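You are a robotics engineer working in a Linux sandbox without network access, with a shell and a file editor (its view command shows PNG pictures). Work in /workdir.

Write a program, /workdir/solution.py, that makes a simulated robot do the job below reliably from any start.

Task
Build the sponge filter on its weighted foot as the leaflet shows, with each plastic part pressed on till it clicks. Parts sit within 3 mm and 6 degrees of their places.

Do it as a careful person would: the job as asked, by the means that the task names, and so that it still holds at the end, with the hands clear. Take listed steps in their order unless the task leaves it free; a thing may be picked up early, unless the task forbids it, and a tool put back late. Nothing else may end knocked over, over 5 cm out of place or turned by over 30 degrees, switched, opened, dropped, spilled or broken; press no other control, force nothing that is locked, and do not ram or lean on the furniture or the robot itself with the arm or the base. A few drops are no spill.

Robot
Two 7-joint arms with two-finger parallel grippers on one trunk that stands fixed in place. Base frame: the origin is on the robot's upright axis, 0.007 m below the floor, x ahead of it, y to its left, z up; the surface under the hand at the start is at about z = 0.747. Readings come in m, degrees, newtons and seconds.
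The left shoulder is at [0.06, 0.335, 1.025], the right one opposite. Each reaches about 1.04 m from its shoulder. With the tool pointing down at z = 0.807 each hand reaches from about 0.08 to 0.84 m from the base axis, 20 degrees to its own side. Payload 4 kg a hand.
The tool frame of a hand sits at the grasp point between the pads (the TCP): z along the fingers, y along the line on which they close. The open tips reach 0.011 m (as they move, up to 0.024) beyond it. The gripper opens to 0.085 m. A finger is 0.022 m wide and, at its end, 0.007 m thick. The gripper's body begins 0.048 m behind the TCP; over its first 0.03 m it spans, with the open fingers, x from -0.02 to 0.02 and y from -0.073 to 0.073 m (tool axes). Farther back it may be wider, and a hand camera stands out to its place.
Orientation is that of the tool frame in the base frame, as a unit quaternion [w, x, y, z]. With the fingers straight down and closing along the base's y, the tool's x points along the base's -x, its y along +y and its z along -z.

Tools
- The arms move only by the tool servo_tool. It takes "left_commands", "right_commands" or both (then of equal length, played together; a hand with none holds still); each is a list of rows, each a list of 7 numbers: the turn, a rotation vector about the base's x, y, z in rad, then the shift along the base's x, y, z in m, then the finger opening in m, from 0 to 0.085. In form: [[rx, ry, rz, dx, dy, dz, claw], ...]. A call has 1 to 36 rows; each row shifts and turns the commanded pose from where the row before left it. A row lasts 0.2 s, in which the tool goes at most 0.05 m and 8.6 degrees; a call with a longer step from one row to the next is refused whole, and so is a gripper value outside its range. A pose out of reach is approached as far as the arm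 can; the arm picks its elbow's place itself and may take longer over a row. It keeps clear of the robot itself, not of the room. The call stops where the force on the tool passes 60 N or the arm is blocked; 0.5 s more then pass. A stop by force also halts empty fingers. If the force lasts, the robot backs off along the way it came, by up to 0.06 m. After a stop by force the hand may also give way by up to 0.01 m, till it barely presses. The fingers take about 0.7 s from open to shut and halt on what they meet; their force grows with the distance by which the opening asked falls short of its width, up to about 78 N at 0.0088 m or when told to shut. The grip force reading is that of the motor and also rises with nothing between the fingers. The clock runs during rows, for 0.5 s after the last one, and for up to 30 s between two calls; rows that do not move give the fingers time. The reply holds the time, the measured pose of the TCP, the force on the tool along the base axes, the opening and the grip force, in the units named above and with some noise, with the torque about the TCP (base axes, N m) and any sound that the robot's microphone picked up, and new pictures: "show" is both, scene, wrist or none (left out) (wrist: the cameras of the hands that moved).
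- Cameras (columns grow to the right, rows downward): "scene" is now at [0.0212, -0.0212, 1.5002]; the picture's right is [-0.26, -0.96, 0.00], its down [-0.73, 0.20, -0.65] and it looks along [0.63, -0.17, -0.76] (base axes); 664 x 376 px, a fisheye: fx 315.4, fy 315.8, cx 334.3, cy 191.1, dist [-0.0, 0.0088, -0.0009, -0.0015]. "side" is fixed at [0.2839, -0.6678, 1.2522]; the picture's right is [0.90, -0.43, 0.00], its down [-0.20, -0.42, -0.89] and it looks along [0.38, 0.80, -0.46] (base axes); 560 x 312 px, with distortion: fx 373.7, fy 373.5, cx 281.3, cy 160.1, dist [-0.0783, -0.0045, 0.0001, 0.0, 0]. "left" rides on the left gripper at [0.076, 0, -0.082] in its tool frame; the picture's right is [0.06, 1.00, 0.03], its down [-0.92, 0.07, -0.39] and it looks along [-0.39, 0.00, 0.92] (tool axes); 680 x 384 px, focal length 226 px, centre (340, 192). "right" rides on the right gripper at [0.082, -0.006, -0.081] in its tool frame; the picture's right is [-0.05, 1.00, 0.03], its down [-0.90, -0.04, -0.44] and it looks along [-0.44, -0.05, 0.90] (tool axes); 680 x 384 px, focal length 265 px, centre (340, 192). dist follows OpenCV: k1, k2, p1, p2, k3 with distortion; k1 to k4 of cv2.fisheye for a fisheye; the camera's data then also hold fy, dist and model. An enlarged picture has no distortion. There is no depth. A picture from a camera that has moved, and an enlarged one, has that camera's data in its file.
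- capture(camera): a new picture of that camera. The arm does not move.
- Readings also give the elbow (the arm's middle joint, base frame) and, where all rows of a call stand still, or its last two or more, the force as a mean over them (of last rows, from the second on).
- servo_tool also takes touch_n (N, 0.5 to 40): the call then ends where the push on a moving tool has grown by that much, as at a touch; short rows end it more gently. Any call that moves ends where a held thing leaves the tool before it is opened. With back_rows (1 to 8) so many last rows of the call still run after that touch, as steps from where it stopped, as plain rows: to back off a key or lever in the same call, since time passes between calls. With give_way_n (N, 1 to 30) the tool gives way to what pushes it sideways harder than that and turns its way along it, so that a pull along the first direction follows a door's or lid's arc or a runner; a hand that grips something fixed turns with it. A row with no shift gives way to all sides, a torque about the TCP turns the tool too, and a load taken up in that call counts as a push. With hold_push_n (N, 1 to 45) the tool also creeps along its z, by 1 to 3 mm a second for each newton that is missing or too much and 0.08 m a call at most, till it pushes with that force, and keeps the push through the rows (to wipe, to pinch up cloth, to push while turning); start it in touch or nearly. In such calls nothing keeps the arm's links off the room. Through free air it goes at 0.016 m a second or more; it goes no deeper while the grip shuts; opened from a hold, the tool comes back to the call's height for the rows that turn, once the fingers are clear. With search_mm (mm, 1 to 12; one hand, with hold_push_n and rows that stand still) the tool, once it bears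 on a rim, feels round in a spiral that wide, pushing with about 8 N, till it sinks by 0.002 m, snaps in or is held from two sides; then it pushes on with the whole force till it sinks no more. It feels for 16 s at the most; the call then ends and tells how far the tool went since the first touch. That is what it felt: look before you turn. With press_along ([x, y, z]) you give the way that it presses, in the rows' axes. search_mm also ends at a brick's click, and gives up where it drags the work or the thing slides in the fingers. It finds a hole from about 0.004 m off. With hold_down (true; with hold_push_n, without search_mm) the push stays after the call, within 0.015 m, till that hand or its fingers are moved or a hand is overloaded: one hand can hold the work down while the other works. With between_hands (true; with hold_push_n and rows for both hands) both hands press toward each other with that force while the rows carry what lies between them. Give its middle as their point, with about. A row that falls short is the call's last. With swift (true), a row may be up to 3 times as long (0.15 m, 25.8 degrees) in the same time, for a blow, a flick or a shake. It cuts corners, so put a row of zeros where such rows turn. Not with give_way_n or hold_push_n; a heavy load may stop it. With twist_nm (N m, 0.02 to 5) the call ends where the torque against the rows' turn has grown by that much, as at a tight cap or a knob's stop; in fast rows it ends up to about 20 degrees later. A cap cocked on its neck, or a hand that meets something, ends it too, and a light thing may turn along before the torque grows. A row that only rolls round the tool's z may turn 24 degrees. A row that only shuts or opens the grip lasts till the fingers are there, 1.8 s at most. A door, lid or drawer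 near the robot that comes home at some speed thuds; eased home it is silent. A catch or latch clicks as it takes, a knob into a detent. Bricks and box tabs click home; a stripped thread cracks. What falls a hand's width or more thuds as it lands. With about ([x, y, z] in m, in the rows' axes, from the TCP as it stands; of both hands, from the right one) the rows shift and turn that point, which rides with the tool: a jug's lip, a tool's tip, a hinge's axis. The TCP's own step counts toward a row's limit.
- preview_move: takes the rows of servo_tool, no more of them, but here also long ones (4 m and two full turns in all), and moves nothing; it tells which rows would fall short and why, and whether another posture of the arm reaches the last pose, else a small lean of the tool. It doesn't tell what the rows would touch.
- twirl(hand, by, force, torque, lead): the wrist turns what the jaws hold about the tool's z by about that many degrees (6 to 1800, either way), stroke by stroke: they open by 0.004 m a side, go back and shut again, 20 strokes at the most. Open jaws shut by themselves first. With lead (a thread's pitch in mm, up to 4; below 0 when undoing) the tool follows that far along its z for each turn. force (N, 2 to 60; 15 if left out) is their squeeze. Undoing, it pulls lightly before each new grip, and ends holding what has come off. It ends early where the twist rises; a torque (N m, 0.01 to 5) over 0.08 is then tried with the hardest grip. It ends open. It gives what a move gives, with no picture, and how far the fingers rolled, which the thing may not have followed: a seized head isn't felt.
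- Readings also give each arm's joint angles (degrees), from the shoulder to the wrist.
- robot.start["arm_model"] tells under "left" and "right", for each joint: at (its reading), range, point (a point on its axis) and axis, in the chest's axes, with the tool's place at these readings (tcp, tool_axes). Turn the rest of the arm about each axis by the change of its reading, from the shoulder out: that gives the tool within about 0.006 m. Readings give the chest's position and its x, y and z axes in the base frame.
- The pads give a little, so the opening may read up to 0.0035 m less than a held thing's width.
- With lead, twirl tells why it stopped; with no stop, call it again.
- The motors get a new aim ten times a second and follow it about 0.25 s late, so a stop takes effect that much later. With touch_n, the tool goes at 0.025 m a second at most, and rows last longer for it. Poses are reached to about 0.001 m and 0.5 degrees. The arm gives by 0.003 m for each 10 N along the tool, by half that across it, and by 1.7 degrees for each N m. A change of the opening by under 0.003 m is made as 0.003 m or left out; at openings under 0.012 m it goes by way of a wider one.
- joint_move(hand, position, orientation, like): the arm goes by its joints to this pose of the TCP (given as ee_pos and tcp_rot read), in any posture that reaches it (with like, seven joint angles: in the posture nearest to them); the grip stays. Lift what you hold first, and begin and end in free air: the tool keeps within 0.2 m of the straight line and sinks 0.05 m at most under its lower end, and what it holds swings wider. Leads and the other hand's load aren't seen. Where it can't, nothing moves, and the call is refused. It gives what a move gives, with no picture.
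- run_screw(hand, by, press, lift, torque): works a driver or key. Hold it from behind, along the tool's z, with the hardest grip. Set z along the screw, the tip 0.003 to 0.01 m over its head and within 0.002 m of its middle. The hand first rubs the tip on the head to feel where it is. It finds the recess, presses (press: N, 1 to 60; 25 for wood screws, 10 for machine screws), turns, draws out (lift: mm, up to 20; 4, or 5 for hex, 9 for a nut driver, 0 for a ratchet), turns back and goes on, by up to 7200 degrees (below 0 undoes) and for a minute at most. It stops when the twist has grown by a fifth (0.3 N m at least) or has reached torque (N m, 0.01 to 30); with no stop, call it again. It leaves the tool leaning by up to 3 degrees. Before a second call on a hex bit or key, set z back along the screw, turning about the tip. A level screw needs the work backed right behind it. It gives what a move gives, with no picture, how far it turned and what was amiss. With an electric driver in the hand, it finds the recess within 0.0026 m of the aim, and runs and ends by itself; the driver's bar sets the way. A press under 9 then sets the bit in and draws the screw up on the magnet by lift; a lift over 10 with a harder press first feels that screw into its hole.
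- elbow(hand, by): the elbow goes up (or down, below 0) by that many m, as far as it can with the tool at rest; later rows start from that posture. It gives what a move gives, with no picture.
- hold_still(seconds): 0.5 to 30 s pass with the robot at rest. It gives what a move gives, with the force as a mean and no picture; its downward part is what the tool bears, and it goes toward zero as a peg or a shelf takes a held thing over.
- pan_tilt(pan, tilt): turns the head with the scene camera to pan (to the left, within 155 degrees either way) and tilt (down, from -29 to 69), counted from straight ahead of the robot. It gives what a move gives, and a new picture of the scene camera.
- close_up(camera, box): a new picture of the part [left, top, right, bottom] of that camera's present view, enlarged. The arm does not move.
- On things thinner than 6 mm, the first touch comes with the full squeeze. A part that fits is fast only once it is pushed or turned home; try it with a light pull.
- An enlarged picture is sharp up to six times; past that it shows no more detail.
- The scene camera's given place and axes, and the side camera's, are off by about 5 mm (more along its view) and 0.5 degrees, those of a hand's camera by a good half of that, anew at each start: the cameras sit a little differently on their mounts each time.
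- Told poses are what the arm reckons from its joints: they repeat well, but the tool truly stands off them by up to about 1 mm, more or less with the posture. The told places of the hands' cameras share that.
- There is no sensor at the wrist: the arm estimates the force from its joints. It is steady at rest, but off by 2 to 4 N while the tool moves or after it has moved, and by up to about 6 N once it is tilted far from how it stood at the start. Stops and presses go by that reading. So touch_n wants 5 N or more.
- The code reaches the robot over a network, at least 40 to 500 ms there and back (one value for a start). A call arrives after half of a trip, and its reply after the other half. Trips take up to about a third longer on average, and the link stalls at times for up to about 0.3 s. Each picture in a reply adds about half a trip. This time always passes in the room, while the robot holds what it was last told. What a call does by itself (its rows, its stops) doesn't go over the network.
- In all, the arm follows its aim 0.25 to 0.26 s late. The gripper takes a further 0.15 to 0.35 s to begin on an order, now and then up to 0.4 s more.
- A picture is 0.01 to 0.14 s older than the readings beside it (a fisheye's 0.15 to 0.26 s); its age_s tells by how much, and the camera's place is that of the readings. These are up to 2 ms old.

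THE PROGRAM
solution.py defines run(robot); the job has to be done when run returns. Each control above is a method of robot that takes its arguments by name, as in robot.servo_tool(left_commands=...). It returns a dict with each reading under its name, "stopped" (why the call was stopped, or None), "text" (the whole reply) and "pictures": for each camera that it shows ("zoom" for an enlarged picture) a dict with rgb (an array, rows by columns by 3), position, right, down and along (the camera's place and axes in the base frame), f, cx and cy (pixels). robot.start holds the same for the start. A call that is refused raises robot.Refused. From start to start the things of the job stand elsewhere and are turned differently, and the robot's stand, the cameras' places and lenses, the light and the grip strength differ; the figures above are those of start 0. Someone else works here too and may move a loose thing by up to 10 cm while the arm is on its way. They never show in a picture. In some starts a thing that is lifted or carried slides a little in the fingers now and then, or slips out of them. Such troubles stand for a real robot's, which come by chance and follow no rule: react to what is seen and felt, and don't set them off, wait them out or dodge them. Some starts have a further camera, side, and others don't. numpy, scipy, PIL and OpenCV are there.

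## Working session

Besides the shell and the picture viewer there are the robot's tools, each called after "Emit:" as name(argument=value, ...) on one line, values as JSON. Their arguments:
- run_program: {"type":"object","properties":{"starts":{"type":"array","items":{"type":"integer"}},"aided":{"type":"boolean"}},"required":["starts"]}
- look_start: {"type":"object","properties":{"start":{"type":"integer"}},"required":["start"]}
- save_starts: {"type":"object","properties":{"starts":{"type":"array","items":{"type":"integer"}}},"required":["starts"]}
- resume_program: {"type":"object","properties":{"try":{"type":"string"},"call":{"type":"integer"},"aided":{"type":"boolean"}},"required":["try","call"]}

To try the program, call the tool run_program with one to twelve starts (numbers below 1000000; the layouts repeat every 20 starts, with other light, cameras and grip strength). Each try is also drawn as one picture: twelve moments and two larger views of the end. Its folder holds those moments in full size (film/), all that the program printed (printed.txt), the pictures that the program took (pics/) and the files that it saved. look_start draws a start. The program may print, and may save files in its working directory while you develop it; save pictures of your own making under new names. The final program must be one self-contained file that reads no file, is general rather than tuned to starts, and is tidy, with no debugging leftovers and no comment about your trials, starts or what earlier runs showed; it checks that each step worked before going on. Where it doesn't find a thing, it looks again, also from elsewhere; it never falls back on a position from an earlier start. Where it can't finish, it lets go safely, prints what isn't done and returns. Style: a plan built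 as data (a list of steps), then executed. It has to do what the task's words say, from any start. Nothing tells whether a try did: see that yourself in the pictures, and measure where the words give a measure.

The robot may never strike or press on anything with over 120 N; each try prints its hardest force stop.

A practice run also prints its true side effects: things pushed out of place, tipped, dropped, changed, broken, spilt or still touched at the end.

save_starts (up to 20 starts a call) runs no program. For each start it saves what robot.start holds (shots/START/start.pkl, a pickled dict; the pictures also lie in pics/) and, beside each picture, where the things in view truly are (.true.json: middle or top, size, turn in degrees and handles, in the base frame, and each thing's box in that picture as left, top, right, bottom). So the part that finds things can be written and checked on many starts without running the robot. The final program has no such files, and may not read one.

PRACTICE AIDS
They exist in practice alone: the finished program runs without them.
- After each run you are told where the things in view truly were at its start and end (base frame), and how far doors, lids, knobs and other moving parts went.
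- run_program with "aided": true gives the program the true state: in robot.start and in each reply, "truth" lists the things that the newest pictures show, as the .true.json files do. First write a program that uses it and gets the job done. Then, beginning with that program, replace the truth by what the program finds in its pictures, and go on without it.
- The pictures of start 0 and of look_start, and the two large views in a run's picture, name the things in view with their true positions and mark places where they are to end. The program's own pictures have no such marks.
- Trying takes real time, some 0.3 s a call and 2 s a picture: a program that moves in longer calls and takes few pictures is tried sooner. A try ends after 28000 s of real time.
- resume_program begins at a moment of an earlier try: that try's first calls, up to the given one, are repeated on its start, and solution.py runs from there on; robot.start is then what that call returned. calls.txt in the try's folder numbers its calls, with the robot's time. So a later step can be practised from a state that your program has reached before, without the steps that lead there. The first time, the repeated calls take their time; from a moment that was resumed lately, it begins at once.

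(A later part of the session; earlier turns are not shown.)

```bash
cd /workdir; cat dev/src/60_robot.py
```

```text
# ---------------------------------------------------------------- the robot

WIDE_OPEN = 0.085
JOINT_STIFFNESS = np.array([620, 620, 2800, 2800, 500, 500, 500])
LEAD_LIMIT = 0.033


class Refusal(Setback):
    """The robot did not take a call."""


class NoWay(Setback):
    """An arm has no clear way to where it should go."""


class Link:
    """Passes calls on to the robot, keeps its latest readings and counts the clicks that it hears."""

    def __init__(self, robot):
        self.robot, self.readings, self.clicks = robot, dict(robot.start), 0

    def call(self, name, **arguments):
        try:
            reply = getattr(self.robot, name)(**{key: np.asarray(value).tolist() for key, value in arguments.items()})
        except self.robot.Refused as refusal:
            raise Refusal(f"{name} was refused: {refusal}") from None
        self.readings.update(reply)
        self.clicks += any(sound in str(reply.get("heard")) for sound in ("snap", "click"))
        return reply


def camera_pose(shot):
    return Pose(Rotation.from_matrix(np.c_[shot["right"], shot["down"], shot["along"]]).as_matrix(), shot["position"])


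class View:
    """What a camera sees from where it stands: its whole picture, and close-ups that match it in colour."""

    def __init__(self, link, camera, correction, bare, **traits):
        self.link, self.camera, self.correction, self.traits = link, camera, correction, traits
        self.whole = whole = self.picture(link.call("capture", camera=camera)["pictures"][camera])
        table = whole.project(bare[whole.shows(bare)])
        whole.image /= commonest_colour(whole.sample(table if len(table) > 20 else self.spread(whole)))

    @staticmethod
    def spread(picture):
        return grid(*(np.arange(10, side - 10, 12) for side in picture.size))

    def picture(self, shot):
        return Picture(np.float32(shot["rgb"]) / 150, self.correction @ camera_pose(shot), shot["f"],
                       np.array([shot["cx"], shot["cy"]]) - 0.5,
                       fisheye=shot["dist"] if shot.get("model") == "fisheye" else None, **self.traits)

    def close_up(self, points):
        """An enlarged picture that takes in these points."""
        whole = self.whole
        pixels = whole.project(points).clip(0, whole.size)
        middle, half = (pixels.max(0) + pixels.min(0)) / 2, np.maximum(np.ptp(pixels, axis=0) / 2, 32)
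        if whole.fisheye is None:
            half = (half / whole.size).max() * whole.size
        middle = middle.clip(half, whole.size - half)
        box = np.round(np.r_[middle - half, middle + half]).astype(int)
        picture = self.picture(self.link.call("close_up", camera=self.camera, box=box)["pictures"]["zoom"])
        pixels = self.spread(picture)
        same = whole.sample(whole.project(picture.camera.p + picture.ray(pixels)))
        picture.image *= np.median((same + 1e-3) / (picture.sample(pixels) + 1e-3), 0)
        return picture

    def around(self, point, radius):
        return self.close_up(point + circle(radius, 0, 8) @ self.whole.camera.R.T)


class Arm:
    """The kinematics of an arm with a ball shoulder, an elbow and a ball wrist.

    Swivel is how far to the left of straight up the elbow is best held.
    """

    SWIVELS = np.arange(-60, 61, 5.0)

    def __init__(self, model, chest):
        self.axes, self.points, self.at = (np.array(model[key]) for key in ("axis", "point", "at"))
        self.chest, self.tool = chest, Pose(np.transpose(model["tool_axes"]), model["tcp"])
        self.low, self.high = np.transpose(model["range"])
        self.swivel = 0
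        points, axes, stretched = self.stance(np.zeros(7))
        self.signs, self.shoulder, self.flange = np.round(axes.sum(1)), points[1], np.round(stretched.R)
        self.upper_arm, self.forearm, self.hand = np.diff([*points[1::2, 2], stretched.p[2]])

    def stance(self, joints):
        """A point and the axis of each joint, and the tool's pose."""
        link, points, axes = self.chest, [], []
        for axis, point, angle in zip(unit(self.axes), self.points, joints - self.at):
            points.append(link @ point)
            axes.append(link.R @ axis)
            link = link @ Pose().turned(turn(axis, angle), point)
        return np.array(points), np.array(axes), link @ self.tool

    def jacobian(self, joints):
        points, axes, tool = self.stance(joints)
        return np.c_[axes, np.cross(axes, tool.p - points)].T

    def give(self, joints, lever):
        """How far the aim has to lead the tool for each newton that it presses down at this offset from the TCP."""
        jacobian = self.jacobian(joints)
        return jacobian / JOINT_STIFFNESS @ jacobian.T @ np.r_[np.cross(lever, -Z), -Z]

    def rough_posture(self, pose, near=0, within=np.inf):
        """The strain and the joint angles of the easiest posture for this pose; out of reach the strain is infinite."""
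        wrist = pose.p - self.hand * pose.z
        span, line = np.linalg.norm(wrist - self.shoulder), unit(wrist - self.shoulder)
        upper, fore = self.upper_arm, self.forearm
        if not 0.265 < span < upper + fore - 0.012 or (wrist[0] < 0.25 and abs(wrist[1]) < 0.3):
            return np.inf, None
        rise = np.arccos((upper ** 2 + span ** 2 - fore ** 2) / (2 * upper * span))
        bend = np.arccos((span ** 2 - upper ** 2 - fore ** 2) / (2 * upper * fore))
        aside, swivels = unit(np.cross(Z, line)), np.radians(self.swivel + self.SWIVELS)[:, None]
        out = np.cross(line, aside) * np.cos(swivels) + aside * np.sin(swivels)
        along, hinge = line * np.cos(rise) + out * np.sin(rise), np.cross(out, line)
        shoulders = np.stack([np.cross(hinge, along), hinge, along], 2)
        wrists = np.swapaxes(shoulders @ turn(Y, np.degrees(bend)), 1, 2) @ pose.R @ self.flange.T

        def ball(R, sign):
            return np.c_[np.arctan2(sign * R[:, 1, 2], sign * R[:, 0, 2]), sign * np.arccos(R[:, 2, 2].clip(-1, 1)),
                         np.arctan2(sign * R[:, 2, 1], -sign * R[:, 2, 0])]

        joints = self.signs * np.degrees(np.vstack([np.c_[ball(shoulders, a), 0 * swivels + bend, ball(wrists, b)]
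                                                    for a in (1, -1) for b in (1, -1)]))
        leeway = np.minimum(joints - self.low, self.high - joints)
        strain = ((np.tile(self.SWIVELS, 4) / 40) ** 2 + ((joints[:, :6:2] / 120) ** 2).sum(1)
                  + ((25 - leeway).clip(0) ** 2).sum(1) / 150 + (1 - abs(joints[:, 5]) / 20).clip(0) ** 2)
        strain += (((joints - near) / within) ** 2).sum(1) + max(2 - np.degrees(bend) / 25, 0) ** 2
        strain[leeway.min(1) < 6] = np.inf
        return strain.min(), joints[strain.argmin()]

    def strain(self, *poses):
        return max(self.rough_posture(pose)[0] for pose in poses)

    def posture(self, pose, near, within=170):
        """Joint angles that reach the pose exactly, best within so many degrees of those near; or None."""
        strain, joints = self.rough_posture(pose, near, within)
        if strain == np.inf:
            return None
        for _ in range(3):
            miss = self.stance(joints)[2].way_to(pose)
            joints = joints + np.degrees(np.linalg.lstsq(self.jacobian(joints), miss, rcond=0.01)[0])
        return joints


def finger_reach(opening):
    """How far the finger tips stand beyond the TCP."""
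    return np.sqrt(0.05715 ** 2 - (opening / 2 - 0.0051) ** 2) - 0.03204


@cache
def gripper(gap):
    """The shapes of the fingers, of the rest of the hand and of the whole hand at this opening in mm."""
    half, tip = gap / 2, finger_reach(gap * MM) / MM

    def pairs(*boxes):
        return [Block((-x, side * (half + inner), tip - back), (x, side * (half + outer), tip - front))
                for x, inner, outer, back, front in boxes for side in (-1, 1)]

    fingers = pairs((11, 0, 7, 37.5, 0), (8, 7, 10, 20, 4), (8, 7, 14, 39, 18))
    body = pairs((19.5, 1, 15, 72, 39), (13.5, 3, 31, 57, 39), (13.5, 15, max(31, 62 - half), 75, 55)) + [
        Block((low, -y, back), (high, y, front)) for low, high, y, back, front in (
            (-20, 20, max(half + 31, 62), -95, -48), (-38, 38, 43, -160, -70), (-46, 46, 46, -310, -150), (-53, -38, 18, -125, -88),
            (68, 95, 20, -105, -78), (38, 68, 15, -115, -95), (46, 95, 45, -170, -150))]
    return Shape(*fingers, grain=4 * MM), Shape(*body, grain=12 * MM), Shape(*fingers, *body, grain=25 * MM)


def open_pads():
    """The pads of the wide open gripper, with the edges that its own camera sees."""
    blocks = []
    for side in (-1, 1):
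        face, seam, back = side * np.array([42.65, 44.2, 49.25])
        lines = [((x, y, -26.5), (x, y, 4)) for x, y in ((11, face), (11, seam), (11, back), (-11, face))]
        lines += [((11, face, -26.5), (11, back, -26.5)), ((11, face, -26.5), (-11, face, -26.5)),
                  ((4, face, 11), (-4, face, 11))]
        blocks.append(Block((-11, face, -26.5), (11, back, 11), lines))
    return Shape(*blocks)


@dataclass
class Load:
    """A held part with its pose in the tool's frame. It was taken from this opening; the source is where it was."""

    part: Thing
    pose: Pose
    width: float
    opening: float
    source: Pose


class Hand:
    def __init__(self, link, scene, side):
        self.link, self.scene, self.side = link, scene, side
        self.outward = 1 if side == "left" else -1
        start = link.readings
        self.arm = Arm(start["arm_model"][side], Pose(np.transpose(start["chest axes"]), start["chest position"]))
        self.mount = self.pose.inverse @ camera_pose(start["pictures"][side])
        self.rest = Pose(pointing(20 * self.outward, 20), (0.36, 0.44 * self.outward, 1.05))
        self.camera_error, self.opening = Pose(), WIDE_OPEN
        self.load = self.other = None

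    def reading(self, name):
        return np.array(self.link.readings[f"{self.side}_{name}"])

    @property
    def pose(self):
        return Pose(Rotation.from_quat(np.roll(self.reading("tcp_rot"), -1)).as_matrix(), self.reading("ee_pos"))

    @property
    def joints(self):
        return self.reading("joint angles")

    @property
    def shape(self):
        return gripper(round(self.reading("finger_gap") / MM))[2]

    # seeing

    def screens(self):
        return tuple((hand.shape, hand.pose) for hand in (self, self.other))

    def view(self, doubt):
        correction = self.pose @ self.camera_error.inverse @ self.pose.inverse
        return View(self.link, self.side, correction, self.scene.bare, screens=self.screens(), doubt=doubt)

    def calibrate(self):
        """Find how the camera truly sits, from how it sees the open pads."""
        self.travel(Pose(pointing(0, 55), (0.52, 0.3 * self.outward, 1.08)))
        self.camera_error = Pose()
        pads, tool, view = open_pads(), self.pose, self.view(0.01 * MM)
        pictures = [replace(view.around(tool @ (0.004, y, -0.008), 0.02), screens=()) for y in (-0.046, 0.046)]
        middle = tool @ pads.middle
        ray = unit(middle - view.whole.camera.p)
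        offsets = offsets_within((0.011, 0.011), 0.4 * MM) @ [tool.y, unit(np.cross(ray, tool.y))]
        hits = [search(pads, pictures, middle + depth * ray, [tool.R], offsets, pixel=0.4 * MM)[0]
                for depth in spaced(-0.021, 0.021, 1.5 * MM)]

        def best(poses, span):
            fits = [refine([Fit(pads, pose, 5 * MM, 1)], pictures, span)[0] for pose in poses]
            return max(fits, key=attrgetter("support")).pose

        rough = best([pose for _, pose in sorted(hits, key=first)[-5:]], 1.5 * MM)
        self.camera_error = tool.inverse @ best([rough.shifted(k * MM * rough.z) for k in range(-4, 5)], 0.7 * MM)

    def viewpoints(self, point, heading, dip, distance, keep_off):
        """For lines of sight to the point round this heading and dip: their cost, their direction and a tool pose with room."""
        relief, others = self.scene.relief(), KDTree(np.vstack([self.other.cloud(self.other.joints), *keep_off]))
        for swing, steeper in grid(np.arange(-70, 71, 10), np.arange(-10, 31, 10)):
            R = pointing(heading + swing, 110 - dip - steeper)
            ray = R @ unit(self.mount.z - 0.08 * self.mount.y)
            for farther in (0, 0.03, 0.06, 0.1, 0.16):
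                pose = Pose(R, point - ray * (distance + farther) - R @ self.mount.p)
                strain, joints = self.arm.rough_posture(pose, self.joints, 170)
                if strain < np.inf and all(self.room(joints, relief, others) > (0, 0.02, 0)):
                    yield (swing / 20) ** 2 + (steeper / 12) ** 2 + (farther / 0.07) ** 2 + 0.5 * strain, ray, pose
                    break

    def look_at(self, point, heading, dip, distance=0.22, apart=0, unlike=None, keep_off=()):
        """Bring the camera to see the point, best so many degrees apart from the eye unlike or else from a view to follow."""
        self.grip(WIDE_OPEN)
        if places := list(self.viewpoints(point, heading, dip, distance, keep_off)):
            costs, rays, poses = map(np.array, zip(*places))
            partners, extra = (rays, costs) if unlike is None else (unit([point - unlike]), 0)
            lack = (apart - angle_between(rays, partners)).clip(0)
            for pose in poses[np.argsort(costs + ((lack / 3) ** 2 + extra).min(1))[:9:4]]:
                with suppress(NoWay):
                    return self.travel(pose)
        raise Setback("there is no room to look from")

    def check_load(self):
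        """Make sure that the part is still held. A soft one is seen rather than felt, unless the fingers shut on it."""
        load, opening = self.load, self.opening
        if not load.part.soft:
            held = self.reading("finger_gap") > opening + 2 * MM
        elif not (held := colour_share(load.part, self.pose @ load.pose, [self.view(MM).whole]) > 0.2):
            self.grip(0)
            held = self.reading("finger_gap") > 3 * MM
            self.grip(opening)
        if not held:
            self.load = None
            raise Setback(f"the {load.part.name} is not in the fingers")

    # going through free air

    def points(self):
        """Points of the hand and of its load, in the tool's frame."""
        load = [self.load.pose @ thinned(self.load.part.shape.skin, 151)] if self.load else []
        return np.vstack([self.shape.skin, *load])

    def cloud(self, joints):
        """Points of the arm, the hand and its load in this posture."""
        pivots, _, tool = self.arm.stance(joints)
        bones = np.vstack([spaced(pivots[k], pivots[k + 2], 0.05) for k in (1, 3)])
        return np.vstack([tool @ self.points(), *(bones + 0.05 * out for out in (X, Y, Z, -X, -Y, -Z))])

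    def room(self, joints, relief, others):
        """What is left, beyond a safe distance, to the things on the table, to the other arm and to the walls."""
        cloud = self.cloud(joints)
        apart = others.query(cloud, distance_upper_bound=0.07)[0].min()
        return np.array([relief.clearance(cloud, 0 * Z, 18)[0] - 0.012, apart - 0.022, self.scene.leeway(cloud)])

    def raised(self, pose):
        """The pose lifted into free air."""
        clearance = self.scene.relief().clearance(self.points() @ pose.R.T, pose.p, 22)[0]
        return pose.shifted(max(0.03, 0.02 - clearance) * Z)

    def stations(self, goal, last):
        """Postures that a way to the goal may pass: between here and there, or farther back, farther out and higher."""
        arm, start, now = self.arm, self.pose, self.joints
        offsets = grid((0, -0.07, -0.15), (0, 0.1 * self.outward), (0, 0.05, 0.12, 0.22))
        postures = [arm.rough_posture(self.rest)[1]]
        for share in np.linspace(0, 1, 5):
            near, between = now + share * (last - now), start.toward(goal, share)
            for R in (between.R, arm.stance(near)[2].R) if 0 < share < 1 else (between.R,):
                postures += [arm.rough_posture(Pose(R, between.p + offset), near, 40)[1] for offset in offsets]
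        return [joints for joints in postures if joints is not None]

    def route(self, goal, last):
        """The postures of the shortest way to the goal that has room, and the more of it the farther from its ends."""
        relief, others = self.scene.relief(), KDTree(self.other.cloud(self.other.joints))
        ends = np.array([self.pose.p, goal.p])
        tight = np.minimum(0, [self.room(joints, relief, others) for joints in (self.joints, last)]) - 4 * MM

        def has_room(joints):
            away = np.linalg.norm(level_part(self.arm.stance(joints)[2].p - ends), axis=1, keepdims=True)
            return all(self.room(joints, relief, others) > np.min([*(tight + away / 4), (0.025, 0.008, 0)], 0))

        @cache
        def is_open(a, b):
            way = spaced(postures[a], postures[b], 3)
            return all(map(has_room, way[np.argsort((np.arange(len(way)) + 4) % 9)]))

        postures = np.array([self.joints, last])
        if is_open(0, 1):
            return [last]
        postures = np.vstack([postures, *filter(has_room, self.stations(goal, last))])
        costs = np.linalg.norm(postures[:, None] - postures, axis=2) + 15
        for _ in range(1500):
            onward, chain = dijkstra(costs, indices=1, return_predecessors=True)[1], [0]
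            while onward[chain[-1]] >= 0:
                chain.append(onward[chain[-1]])
            shut = next((leg for leg in zip(chain, chain[1:]) if not is_open(*leg)), None)
            if shut is None:
                return list(postures[chain[1:]])
            costs[shut] = costs[shut[::-1]] = np.inf
        return []

    def travel(self, goal):
        """Go by the joints, over stations if the direct way isn't clear. The other hand makes way if need be."""
        for within in (170, 40, 80):
            last = None if self.is_at(goal) else self.arm.posture(goal, self.joints, within)
            route = [] if last is None else self.route(goal, last)
            for joints in route:
                if not self.swing(goal if joints is route[-1] else self.arm.stance(joints)[2], joints):
                    break
        if not self.is_at(goal):
            if self.other.load or self.other.is_at(self.other.rest) or goal is self.rest:
                raise NoWay(f"the {self.side} hand finds no clear way")
            self.other.park()
            self.travel(goal)

    def swing(self, pose, joints, halvings=3):
        """Turn all joints evenly to this posture, in halves if the arc is too wide for one move. Tells whether they got there."""
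        def move():
            return self.link.call("joint_move", hand=self.side, position=pose.p, like=joints,
                                  orientation=np.roll(Rotation.from_matrix(pose.R).as_quat(), 1))

        halfway = (self.joints + joints) / 2
        middle = self.arm.stance(halfway)[2]
        sag = middle.p - (self.pose.p + pose.p) / 2
        if np.linalg.norm(sag) < 0.15 and sag[2] > -0.035:
            with suppress(Refusal):
                if stopped := self.carry(move):
                    raise Setback(f"the {self.side} arm was {stopped}")
                return abs(self.joints - joints).max() < 45
        return halvings and self.swing(middle, halfway, halvings - 1) and self.swing(pose, joints, halvings - 1)

    def carry(self, move):
        """Make the move; where it stops for a load that seems lost but is still there, go on. Tells why it stopped."""
        for _ in range(12):
            stopped = move()["stopped"]
            if "left the tool" not in str(stopped):
                break
            if self.load:
                self.check_load()
        return stopped

    def is_at(self, pose, within=5 * MM):
        return np.linalg.norm(self.pose.way_to(pose) * (0.05, 0.05, 0.05, 1, 1, 1)) < within

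    def park(self):
        self.travel(self.rest)
        if not self.load:
            self.grip(WIDE_OPEN)

    # short straight moves

    def servo(self, rows, **options):
        commands = {f"{self.side}_commands": [[*row, self.opening] for row in rows]}
        return self.link.call("servo_tool", **commands, **options)

    def grip(self, opening):
        if opening != self.opening:
            self.opening = opening
            self.servo(np.zeros((2, 6)))

    def glide(self, pose, stride=0.015, **options):
        def move():
            way = self.pose.way_to(pose)
            count = min(36, 1 + int(max(np.linalg.norm(way[:3]) / 0.09, np.linalg.norm(way[3:]) / stride)))
            return self.servo([way / count] * count, **options)

        return self.carry(move)

    def feel_down_to(self, pose):
        """Go down till the pose is reached or something is in the way. Tells whether it was reached."""
        for _ in range(5):
            before = self.pose.p[2]
            if not self.glide(pose, 5 * MM, touch_n=8) or before - self.pose.p[2] < 2 * MM:
                break
        return self.is_at(pose, 3.5 * MM)

    def press(self, point, depth, force, clench=False):
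        """Go straight down by this depth at most, bearing on the point, till a click or this force; then ease off.

        The arm is springy, so under load its aim is led on in such a way that the tool stays on its line. A lead
        over the limit lasts for one call only, so that call goes all the way. Tells how far the tool went.
        """
        start, clicks, tare = self.pose, self.link.clicks, self.reading("contact_force")[2]
        give = self.arm.give(self.joints, point - start.p)
        aim, gone, drift = np.zeros((3, 6))
        for _ in range(60):
            sunk, borne = -gone[5], max((aim[5] - gone[5]) / give[5], 0)
            felt = self.reading("contact_force")[2] - tare
            if self.link.clicks > clicks or sunk > depth - 0.3 * MM or max(felt, 0.6 * borne) > force:
                break
            if clench and borne > 7:
                self.grip(0)
            if np.linalg.norm((give * (borne + 4) - drift)[3:]) > LEAD_LIMIT:
                wanted = give * force * np.clip(borne / max(felt, 1), 0.75, 1.1) - drift
            elif borne > 3:
                wanted = give * (borne + 4) - drift
            else:
                stride = min(np.clip(min(sunk, depth - sunk) / 3, 2.5 * MM, 0.015), depth - sunk + 0.3 * MM)
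                wanted = np.r_[-drift[:5], give[5] * borne - stride]
            wanted[5] -= sunk
            count = 1 + int(abs(aim[5] - wanted[5]) / (8 * MM))
            stopped = self.servo([(wanted - aim) / count] * count)["stopped"]
            gone = start.way_to(self.pose)
            aim = gone if stopped else wanted
            drift[:5] += 0.4 * gone[:5]
            if stopped and "left the tool" not in stopped:
                break
        self.servo([(gone - aim) / 3] * 3)
        return -gone[5]

    def pull_off(self, point, pull, hold):
        """Pull the held part up off its seat at the point, while the other hand holds the rest down, each with its force.

        If the part doesn't come off, let go of it.
        """
        def rows(hand, forces):
            return np.outer(forces, np.r_[hand.arm.give(hand.joints, point - hand.pose.p), 0])

        def rise():
            return self.pose.p[2] - self.other.pose.p[2]

        self.grip(0)
        before, ramp = rise(), np.full(14, 1 / 14)
        pulling, holding = rows(self, np.pad(-pull * ramp, 3)), rows(self.other, np.pad(hold * ramp, (0, 6)))
        reply = self.link.call("servo_tool", **{f"{self.side}_commands": pulling, f"{self.other.side}_commands": holding})
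        if rise() > before + 0.01:
            self.glide(self.raised(self.pose))
        if rise() < before + 0.03 or self.reading("finger_gap") < self.load.width / 2:
            self.grip(self.load.opening)
            self.load = None
        if not reply["stopped"]:
            self.other.servo(-holding[:len(ramp), :6])
```

```bash
cd /workdir; cat dev/src/70_grasping.py dev/src/50_scene.py
```

```text
# ---------------------------------------------------------------- choosing a grasp

MOUNTING_SLANTS = 30, 45, 55, 65, 75, 83, 90, 100
ANY_SLANTS = range(-180, 180, 15)
GRIP_DEPTHS = 2, 3, 4, 5, 6, 7, 8, 10, 12, 15, 18
WORKING_HEADING = 50


@dataclass
class Grasp:
    """The hand takes the part from its pose to its goal; hold is the tool's pose in the part's frame."""

    cost: float
    hand: Hand
    part: Thing
    pose: Pose
    hold: Pose
    width: float
    opening: float
    goal: Pose

    @property
    def tool(self):
        return self.pose @ self.hold


def holds(pinch, slants):
    """Turns of the tool in the part's frame, each with places for the TCP and how poorly the pads bear there."""
    heights, depths = grid(np.arange(pinch.low - 4, pinch.high + 7, 2.0), GRIP_DEPTHS).T[..., None]
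    along = np.linspace(pinch.low, pinch.high, 60) - heights
    for slant in slants:
        inward = depths + along * np.cos(np.radians(slant))
        bearing = (abs(along * np.sin(np.radians(slant))) < 10.5) & (inward > 1.5) & (inward < 36)
        length, depth = bearing.mean(1) * (pinch.high - pinch.low), (inward * bearing).sum(1) / bearing.sum(1).clip(1)
        costs = 8 * (1 - length / 18).clip(0) ** 2 + 10 * (1 - depth / 12).clip(0) ** 2
        for azimuth in pinch.azimuths:
            R = pinch.frame.R @ pointing(azimuth, slant)
            places = pinch.frame @ (heights * MM * Z) + (depths * MM - finger_reach(pinch.width * MM)) * R[:, 2]
            yield R, places[length > 4], costs[length > 4]


def crowding(relief, rest_of_relief, width, opening, R, places):
    """How cramped a hand, turned by R, is at each place as it closes from the opening to the width (both in mm).

    The rest of the relief is what is left of it without the part. Where the hand would touch, the cost is infinite.
    """
    fingers, body, closed = (shape.skin @ R.T for shape in (*gripper(opening)[:2], gripper(width)[0]))
    costs = np.full(len(places), np.inf)
    tight = relief.clearance(fingers, places, 2)
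    free = tight > 0.7 * MM
    if free.any():
        easy, bulk = relief.clearance(fingers, places[free], 5), relief.clearance(body, places[free], 8)
        closing = rest_of_relief.clearance(closed, places[free], 2)
        costs[free] = np.where((bulk > 3 * MM) & (closing > 0.4 * MM), 2 * (easy < 0) + (1 - bulk / 0.02).clip(0)
                               + (1 - np.minimum(tight[free], closing) / (3 * MM)).clip(0), np.inf)
    return costs


def alike_poses(part, pose):
    """The poses in which the part looks the same; a round part is spun so that its -x is its upper side."""
    poses = [pose, pose @ part.end_for_end] if part.reversible else [pose]
    if not part.round:
        return poses
    return [Pose(turn(Z, heading_of(pose.z)) @ turn(Y, angle_between(Z, pose.z)), pose.p) for pose in poses]


def forward_of(tool):
    """The level direction in which a hand with its camera on top faces."""
    return unit(level_part(tool.x + tool.z))


def plan_grasp(scene, hands, part, poses, slants, goals_from, rise, tried, facing=None):
    """The best grasp that takes the part from one of these poses to one of its goals, entered from this far above; or None.

    Grasps like those that were tried on it before count as worse, and so do those that don't face as asked.
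    """
    relief, rest_of_relief = scene.relief(), scene.relief(without=part)
    picks = []
    for hand, pose, pinch in itertools.product(hands, poses, part.pinches):
        for R, places, costs in holds(pinch, slants):
            tool = pose @ Pose(R, places.mean(0))
            if tool.z[2] > -0.15 or abs(tool.y[2]) > 0.55:
                continue
            strain = 0.5 * hand.arm.strain(tool, tool.shifted(0.07 * Z)) + 15 * tool.y[2] ** 2
            strain += sum(grasp.part is part and grasp.hand is hand and turn_between(grasp.tool, tool) < 35 for grasp in tried) ** 2
            strain += 0 if facing is None else (angle_between(forward_of(tool), facing) / 10) ** 2
            for spare, extra in ((14, 0), (8, 1)) if strain < np.inf else ():
                gaps = round(pinch.width), round(pinch.width) + spare
                total = costs + strain + extra + crowding(relief, rest_of_relief, *gaps, tool.R, pose @ places)
                if total.min() < np.inf:
                    picks.append((total.min(), hand, pose, pinch, gaps, R, places[total < np.inf], total[total < np.inf]))
    grasps = []
    for least, hand, pose, pinch, gaps, R, places, costs in sorted(picks, key=first):
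        if any(grasp.cost < least + 0.5 for grasp in grasps):
            break
        for goal in goals_from(pose):
            tool = goal @ Pose(R, places.mean(0))
            aside = heading_of(forward_of(tool)) + hand.outward * WORKING_HEADING
            if abs(aside) < 100 and abs(tool.y[2]) < 0.55:
                strain = (0.5 * hand.arm.strain(tool, tool.shifted(rise * Z)) + (aside / 30) ** 2 + 2 * tool.z[2] ** 2
                          + (turn_between(pose, goal) / 150) ** 2)
                if strain < np.inf:
                    total = costs + strain + crowding(rest_of_relief, rest_of_relief, *gaps, tool.R, goal @ places)
                    grasp = Grasp(total.min(), hand, part, pose, Pose(R, places[total.argmin()]),
                                  pinch.width * MM, gaps[1] * MM, goal)
                    if grasp.cost + hand.arm.strain(grasp.tool, grasp.tool.shifted(0.07 * Z), goal @ grasp.hold) < np.inf:
                        grasps.append(grasp)
    return min(grasps, key=attrgetter("cost"), default=None)
# ---------------------------------------------------------------- what is known of the table

ROUGH_TABLE_HEIGHT = 0.74
ROOM_BESIDE_LEAFLET, ROOM_BEHIND_LEAFLET = 0.8, 0.16


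class Setback(Exception):
    """Something did not go as meant, and has to be taken up anew from what is seen."""


class Relief:
    """The heights of what stands on the table, on a grid of 1 mm. Rough points are given a wide berth."""

    CORNER, ROWS, COLUMNS = np.array([0.2, -1.0, 0]), 1000, 2000

    def __init__(self, level, exact, rough):
        berth = cv2.dilate(self.layer(level, rough + 6 * MM * Z), np.ones((21, 21), np.uint8))
        heights = np.maximum(self.layer(level, exact), berth)
        self.widened = cache(lambda margin: grown(heights, margin) if margin < 10 else
                             cv2.dilate(heights, np.ones((2 * margin + 1,) * 2, np.uint8)))

    def cells(self, points):
        return np.int32(np.round(points[:, :2] / MM) @ (self.COLUMNS, 1))

    def layer(self, level, points):
        heights = np.full(self.ROWS * self.COLUMNS, level, np.float32)
        np.maximum.at(heights, self.cells(points - self.CORNER).clip(0, len(heights) - 1), np.float32(points[:, 2]))
        return heights.reshape(self.ROWS, self.COLUMNS)

    def clearance(self, points, places, margin):
        """For the points moved to each of the places, their least height over all within the margin (mm) of them."""
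        places = np.atleast_2d(places)
        under = self.widened(margin).take(self.cells(places - self.CORNER)[:, None] + self.cells(points), mode="clip")
        return (np.float32(points[:, 2]) - under).min(1) + places[:, 2]


class Scene:
    """Built are the parts of the filter so far, with their poses on the foot; fast are those that clicked."""

    def __init__(self):
        self.level = ROUGH_TABLE_HEIGHT
        self.bare = grid(spaced(0.4, 0.8, 0.02), spaced(-0.4, 0.4, 0.02), [self.level])
        self.clutter = np.empty((0, 3))
        self.foot = self.leaflet = None
        self.built, self.fast = {FOOT: Pose()}, [FOOT]
        self.sighted, self.measured, self.pegs = {}, {}, {}

    @property
    def socket(self):
        return self.fast[-1]

    @property
    def top(self):
        return self.foot @ self.built[self.socket] @ (self.socket.shape.height * Z)

    def filter_shape(self, without=None):
        pieces = [(part.shape, pose) for part, pose in self.built.items() if part is not without]
        return Shape(*(piece for shape, pose in pieces for piece in shape.pieces_at(pose)))

    def screens(self, without=None):
        return [(shape, pose) for shape, pose in ((self.filter_shape(without), self.foot), (LEAFLET, self.leaflet)) if pose]

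    def relief(self, without=None):
        exact = [(thing.shape, pose) for thing, pose in self.measured.items() if thing is not without]
        exact += [(PEGS, pose) for pose in self.pegs.values()] + [(self.filter_shape(without), self.foot)]
        rough = [(thing.shape, seen[0].pose) for thing, seen in self.sighted.items()
                 if seen and thing is not without and thing not in self.measured] + [(LEAFLET, self.leaflet)]
        exact, rough = ([pose @ shape.skin for shape, pose in things if pose] for things in (exact, rough))
        return Relief(self.level, np.vstack([np.empty((0, 3)), *exact]), np.vstack([self.clutter, *rough]))

    def leeway(self, points):
        """How far these points keep from where there may be walls."""
        if not self.leaflet:
            return np.inf
        beside, behind = np.array([self.leaflet.x, np.cross(Z, self.leaflet.x)]) @ (points - self.leaflet.p).T
        return min(ROOM_BESIDE_LEAFLET - abs(beside).max(), ROOM_BEHIND_LEAFLET - behind.max())

    def take_in(self, table):
        """Note anew from a map of the table where all loose things seem to be. Gives their sightings."""
        self.sighted, self.measured, self.pegs = {}, {}, {}
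        for screen in self.screens():
            table.cover(*screen)
        for thing in (*PARTS, *BOARDS):
            if not (self.foot and thing in self.built):
                self.sighted[thing] = table.sightings(thing)
                for sighting in self.sighted[thing][:1]:
                    table.claim(thing, sighting.pose)
        for thing, sightings in self.sighted.items():
            for sighting in sightings[:1]:
                table.cover(thing.shape, sighting.pose)
        self.bare, self.clutter = table.bare_points(), table.clutter()
        return self.sighted

    def measure(self, thing, pictures):
        """Find a sighted thing's pose in pictures from two places. Tells whether they show it."""
        pose = measured_pose(thing, self.sighted[thing][0], pictures, self.level)
        if pose is None:
            return False
        lowest = (pose @ thing.shape.corners)[:, 2].min()
        gap = min(lowest - self.level, lowest - self.level - BOARD_HEIGHT, key=abs)
        self.measured[thing] = pose.shifted(-gap * Z) if self.foot and gap < 3 * MM else pose
        if thing in BOARDS:
            parts = [(part.shape, self.measured[part]) for part in PARTS if part in self.measured]
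            self.pegs[thing] = find_pegs(pose, [picture.behind(*parts) for picture in pictures])
        else:
            self.clutter = self.clutter[np.linalg.norm(level_part(self.clutter - pose.p), axis=1) > 0.07]
        return True

    def neighbours(self, thing, within):
        """The sighted things that come within this distance of the thing, the nearest first."""
        middle = self.sighted[thing][0].pose @ thing.shape.middle
        gaps = {other: np.linalg.norm(level_part(seen[0].pose @ other.shape.skin - middle), axis=1).min() - thing.shape.radius
                for other, seen in self.sighted.items() if seen and other is not thing}
        return sorted((other for other in gaps if gaps[other] < within), key=gaps.get)

    def free_spots(self):
        """A bare spot with room round it in easy reach of each hand."""
        spots = self.bare[self.relief().clearance(np.zeros((1, 3)), self.bare, 60) > -MM]
        return [min(spots, key=lambda spot: np.hypot(spot[0] - 0.52, spot[1] - y)) for y in (-0.1, 0.1) if len(spots)]

    def forget(self, thing):
        self.sighted.pop(thing, None)
        self.measured.pop(thing, None)

    def add(self, step, pose):
        """Note that the step's part, seen at this pose on the foot, is home."""
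        self.forget(step.part)
        self.built[step.part] = Pose(pose.tilted_to(0), step.seat * Z + (0 if step.clicks else level_part(pose.p)))
        if step.clicks:
            self.fast.append(step.part)

    def remove_socket(self):
        del self.built[self.fast.pop()]

    def follow_filter(self, picture):
        """Find the filter again, in case it has been moved. Tells whether the picture shows it."""
        shape, hits = self.filter_shape(), []
        for reach in (0, 0.12):
            for offset in offsets_within((reach, reach, 0), 0.04):
                middle = self.foot @ shape.middle + offset
                if replace(picture, screens=()).shows(middle[None])[0]:
                    hits += search(shape, [picture], middle, [self.foot.R], offsets_within((0.022, 0.022, 0), MM),
                                   pixel=1.5 * MM)
            fits = [refine([Fit(shape, pose, **ON_THE_LEVEL)], [picture], 3 * MM)[0] for pose in best_poses(hits, 3)]
            best = max(fits, key=attrgetter("support"), default=None)
            if best and best.support > SURE:
                if np.linalg.norm(best.pose.p - self.foot.p) > 6 * MM:
                    self.foot = Pose(self.foot.R, best.pose.p)
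                return True
        return False
```

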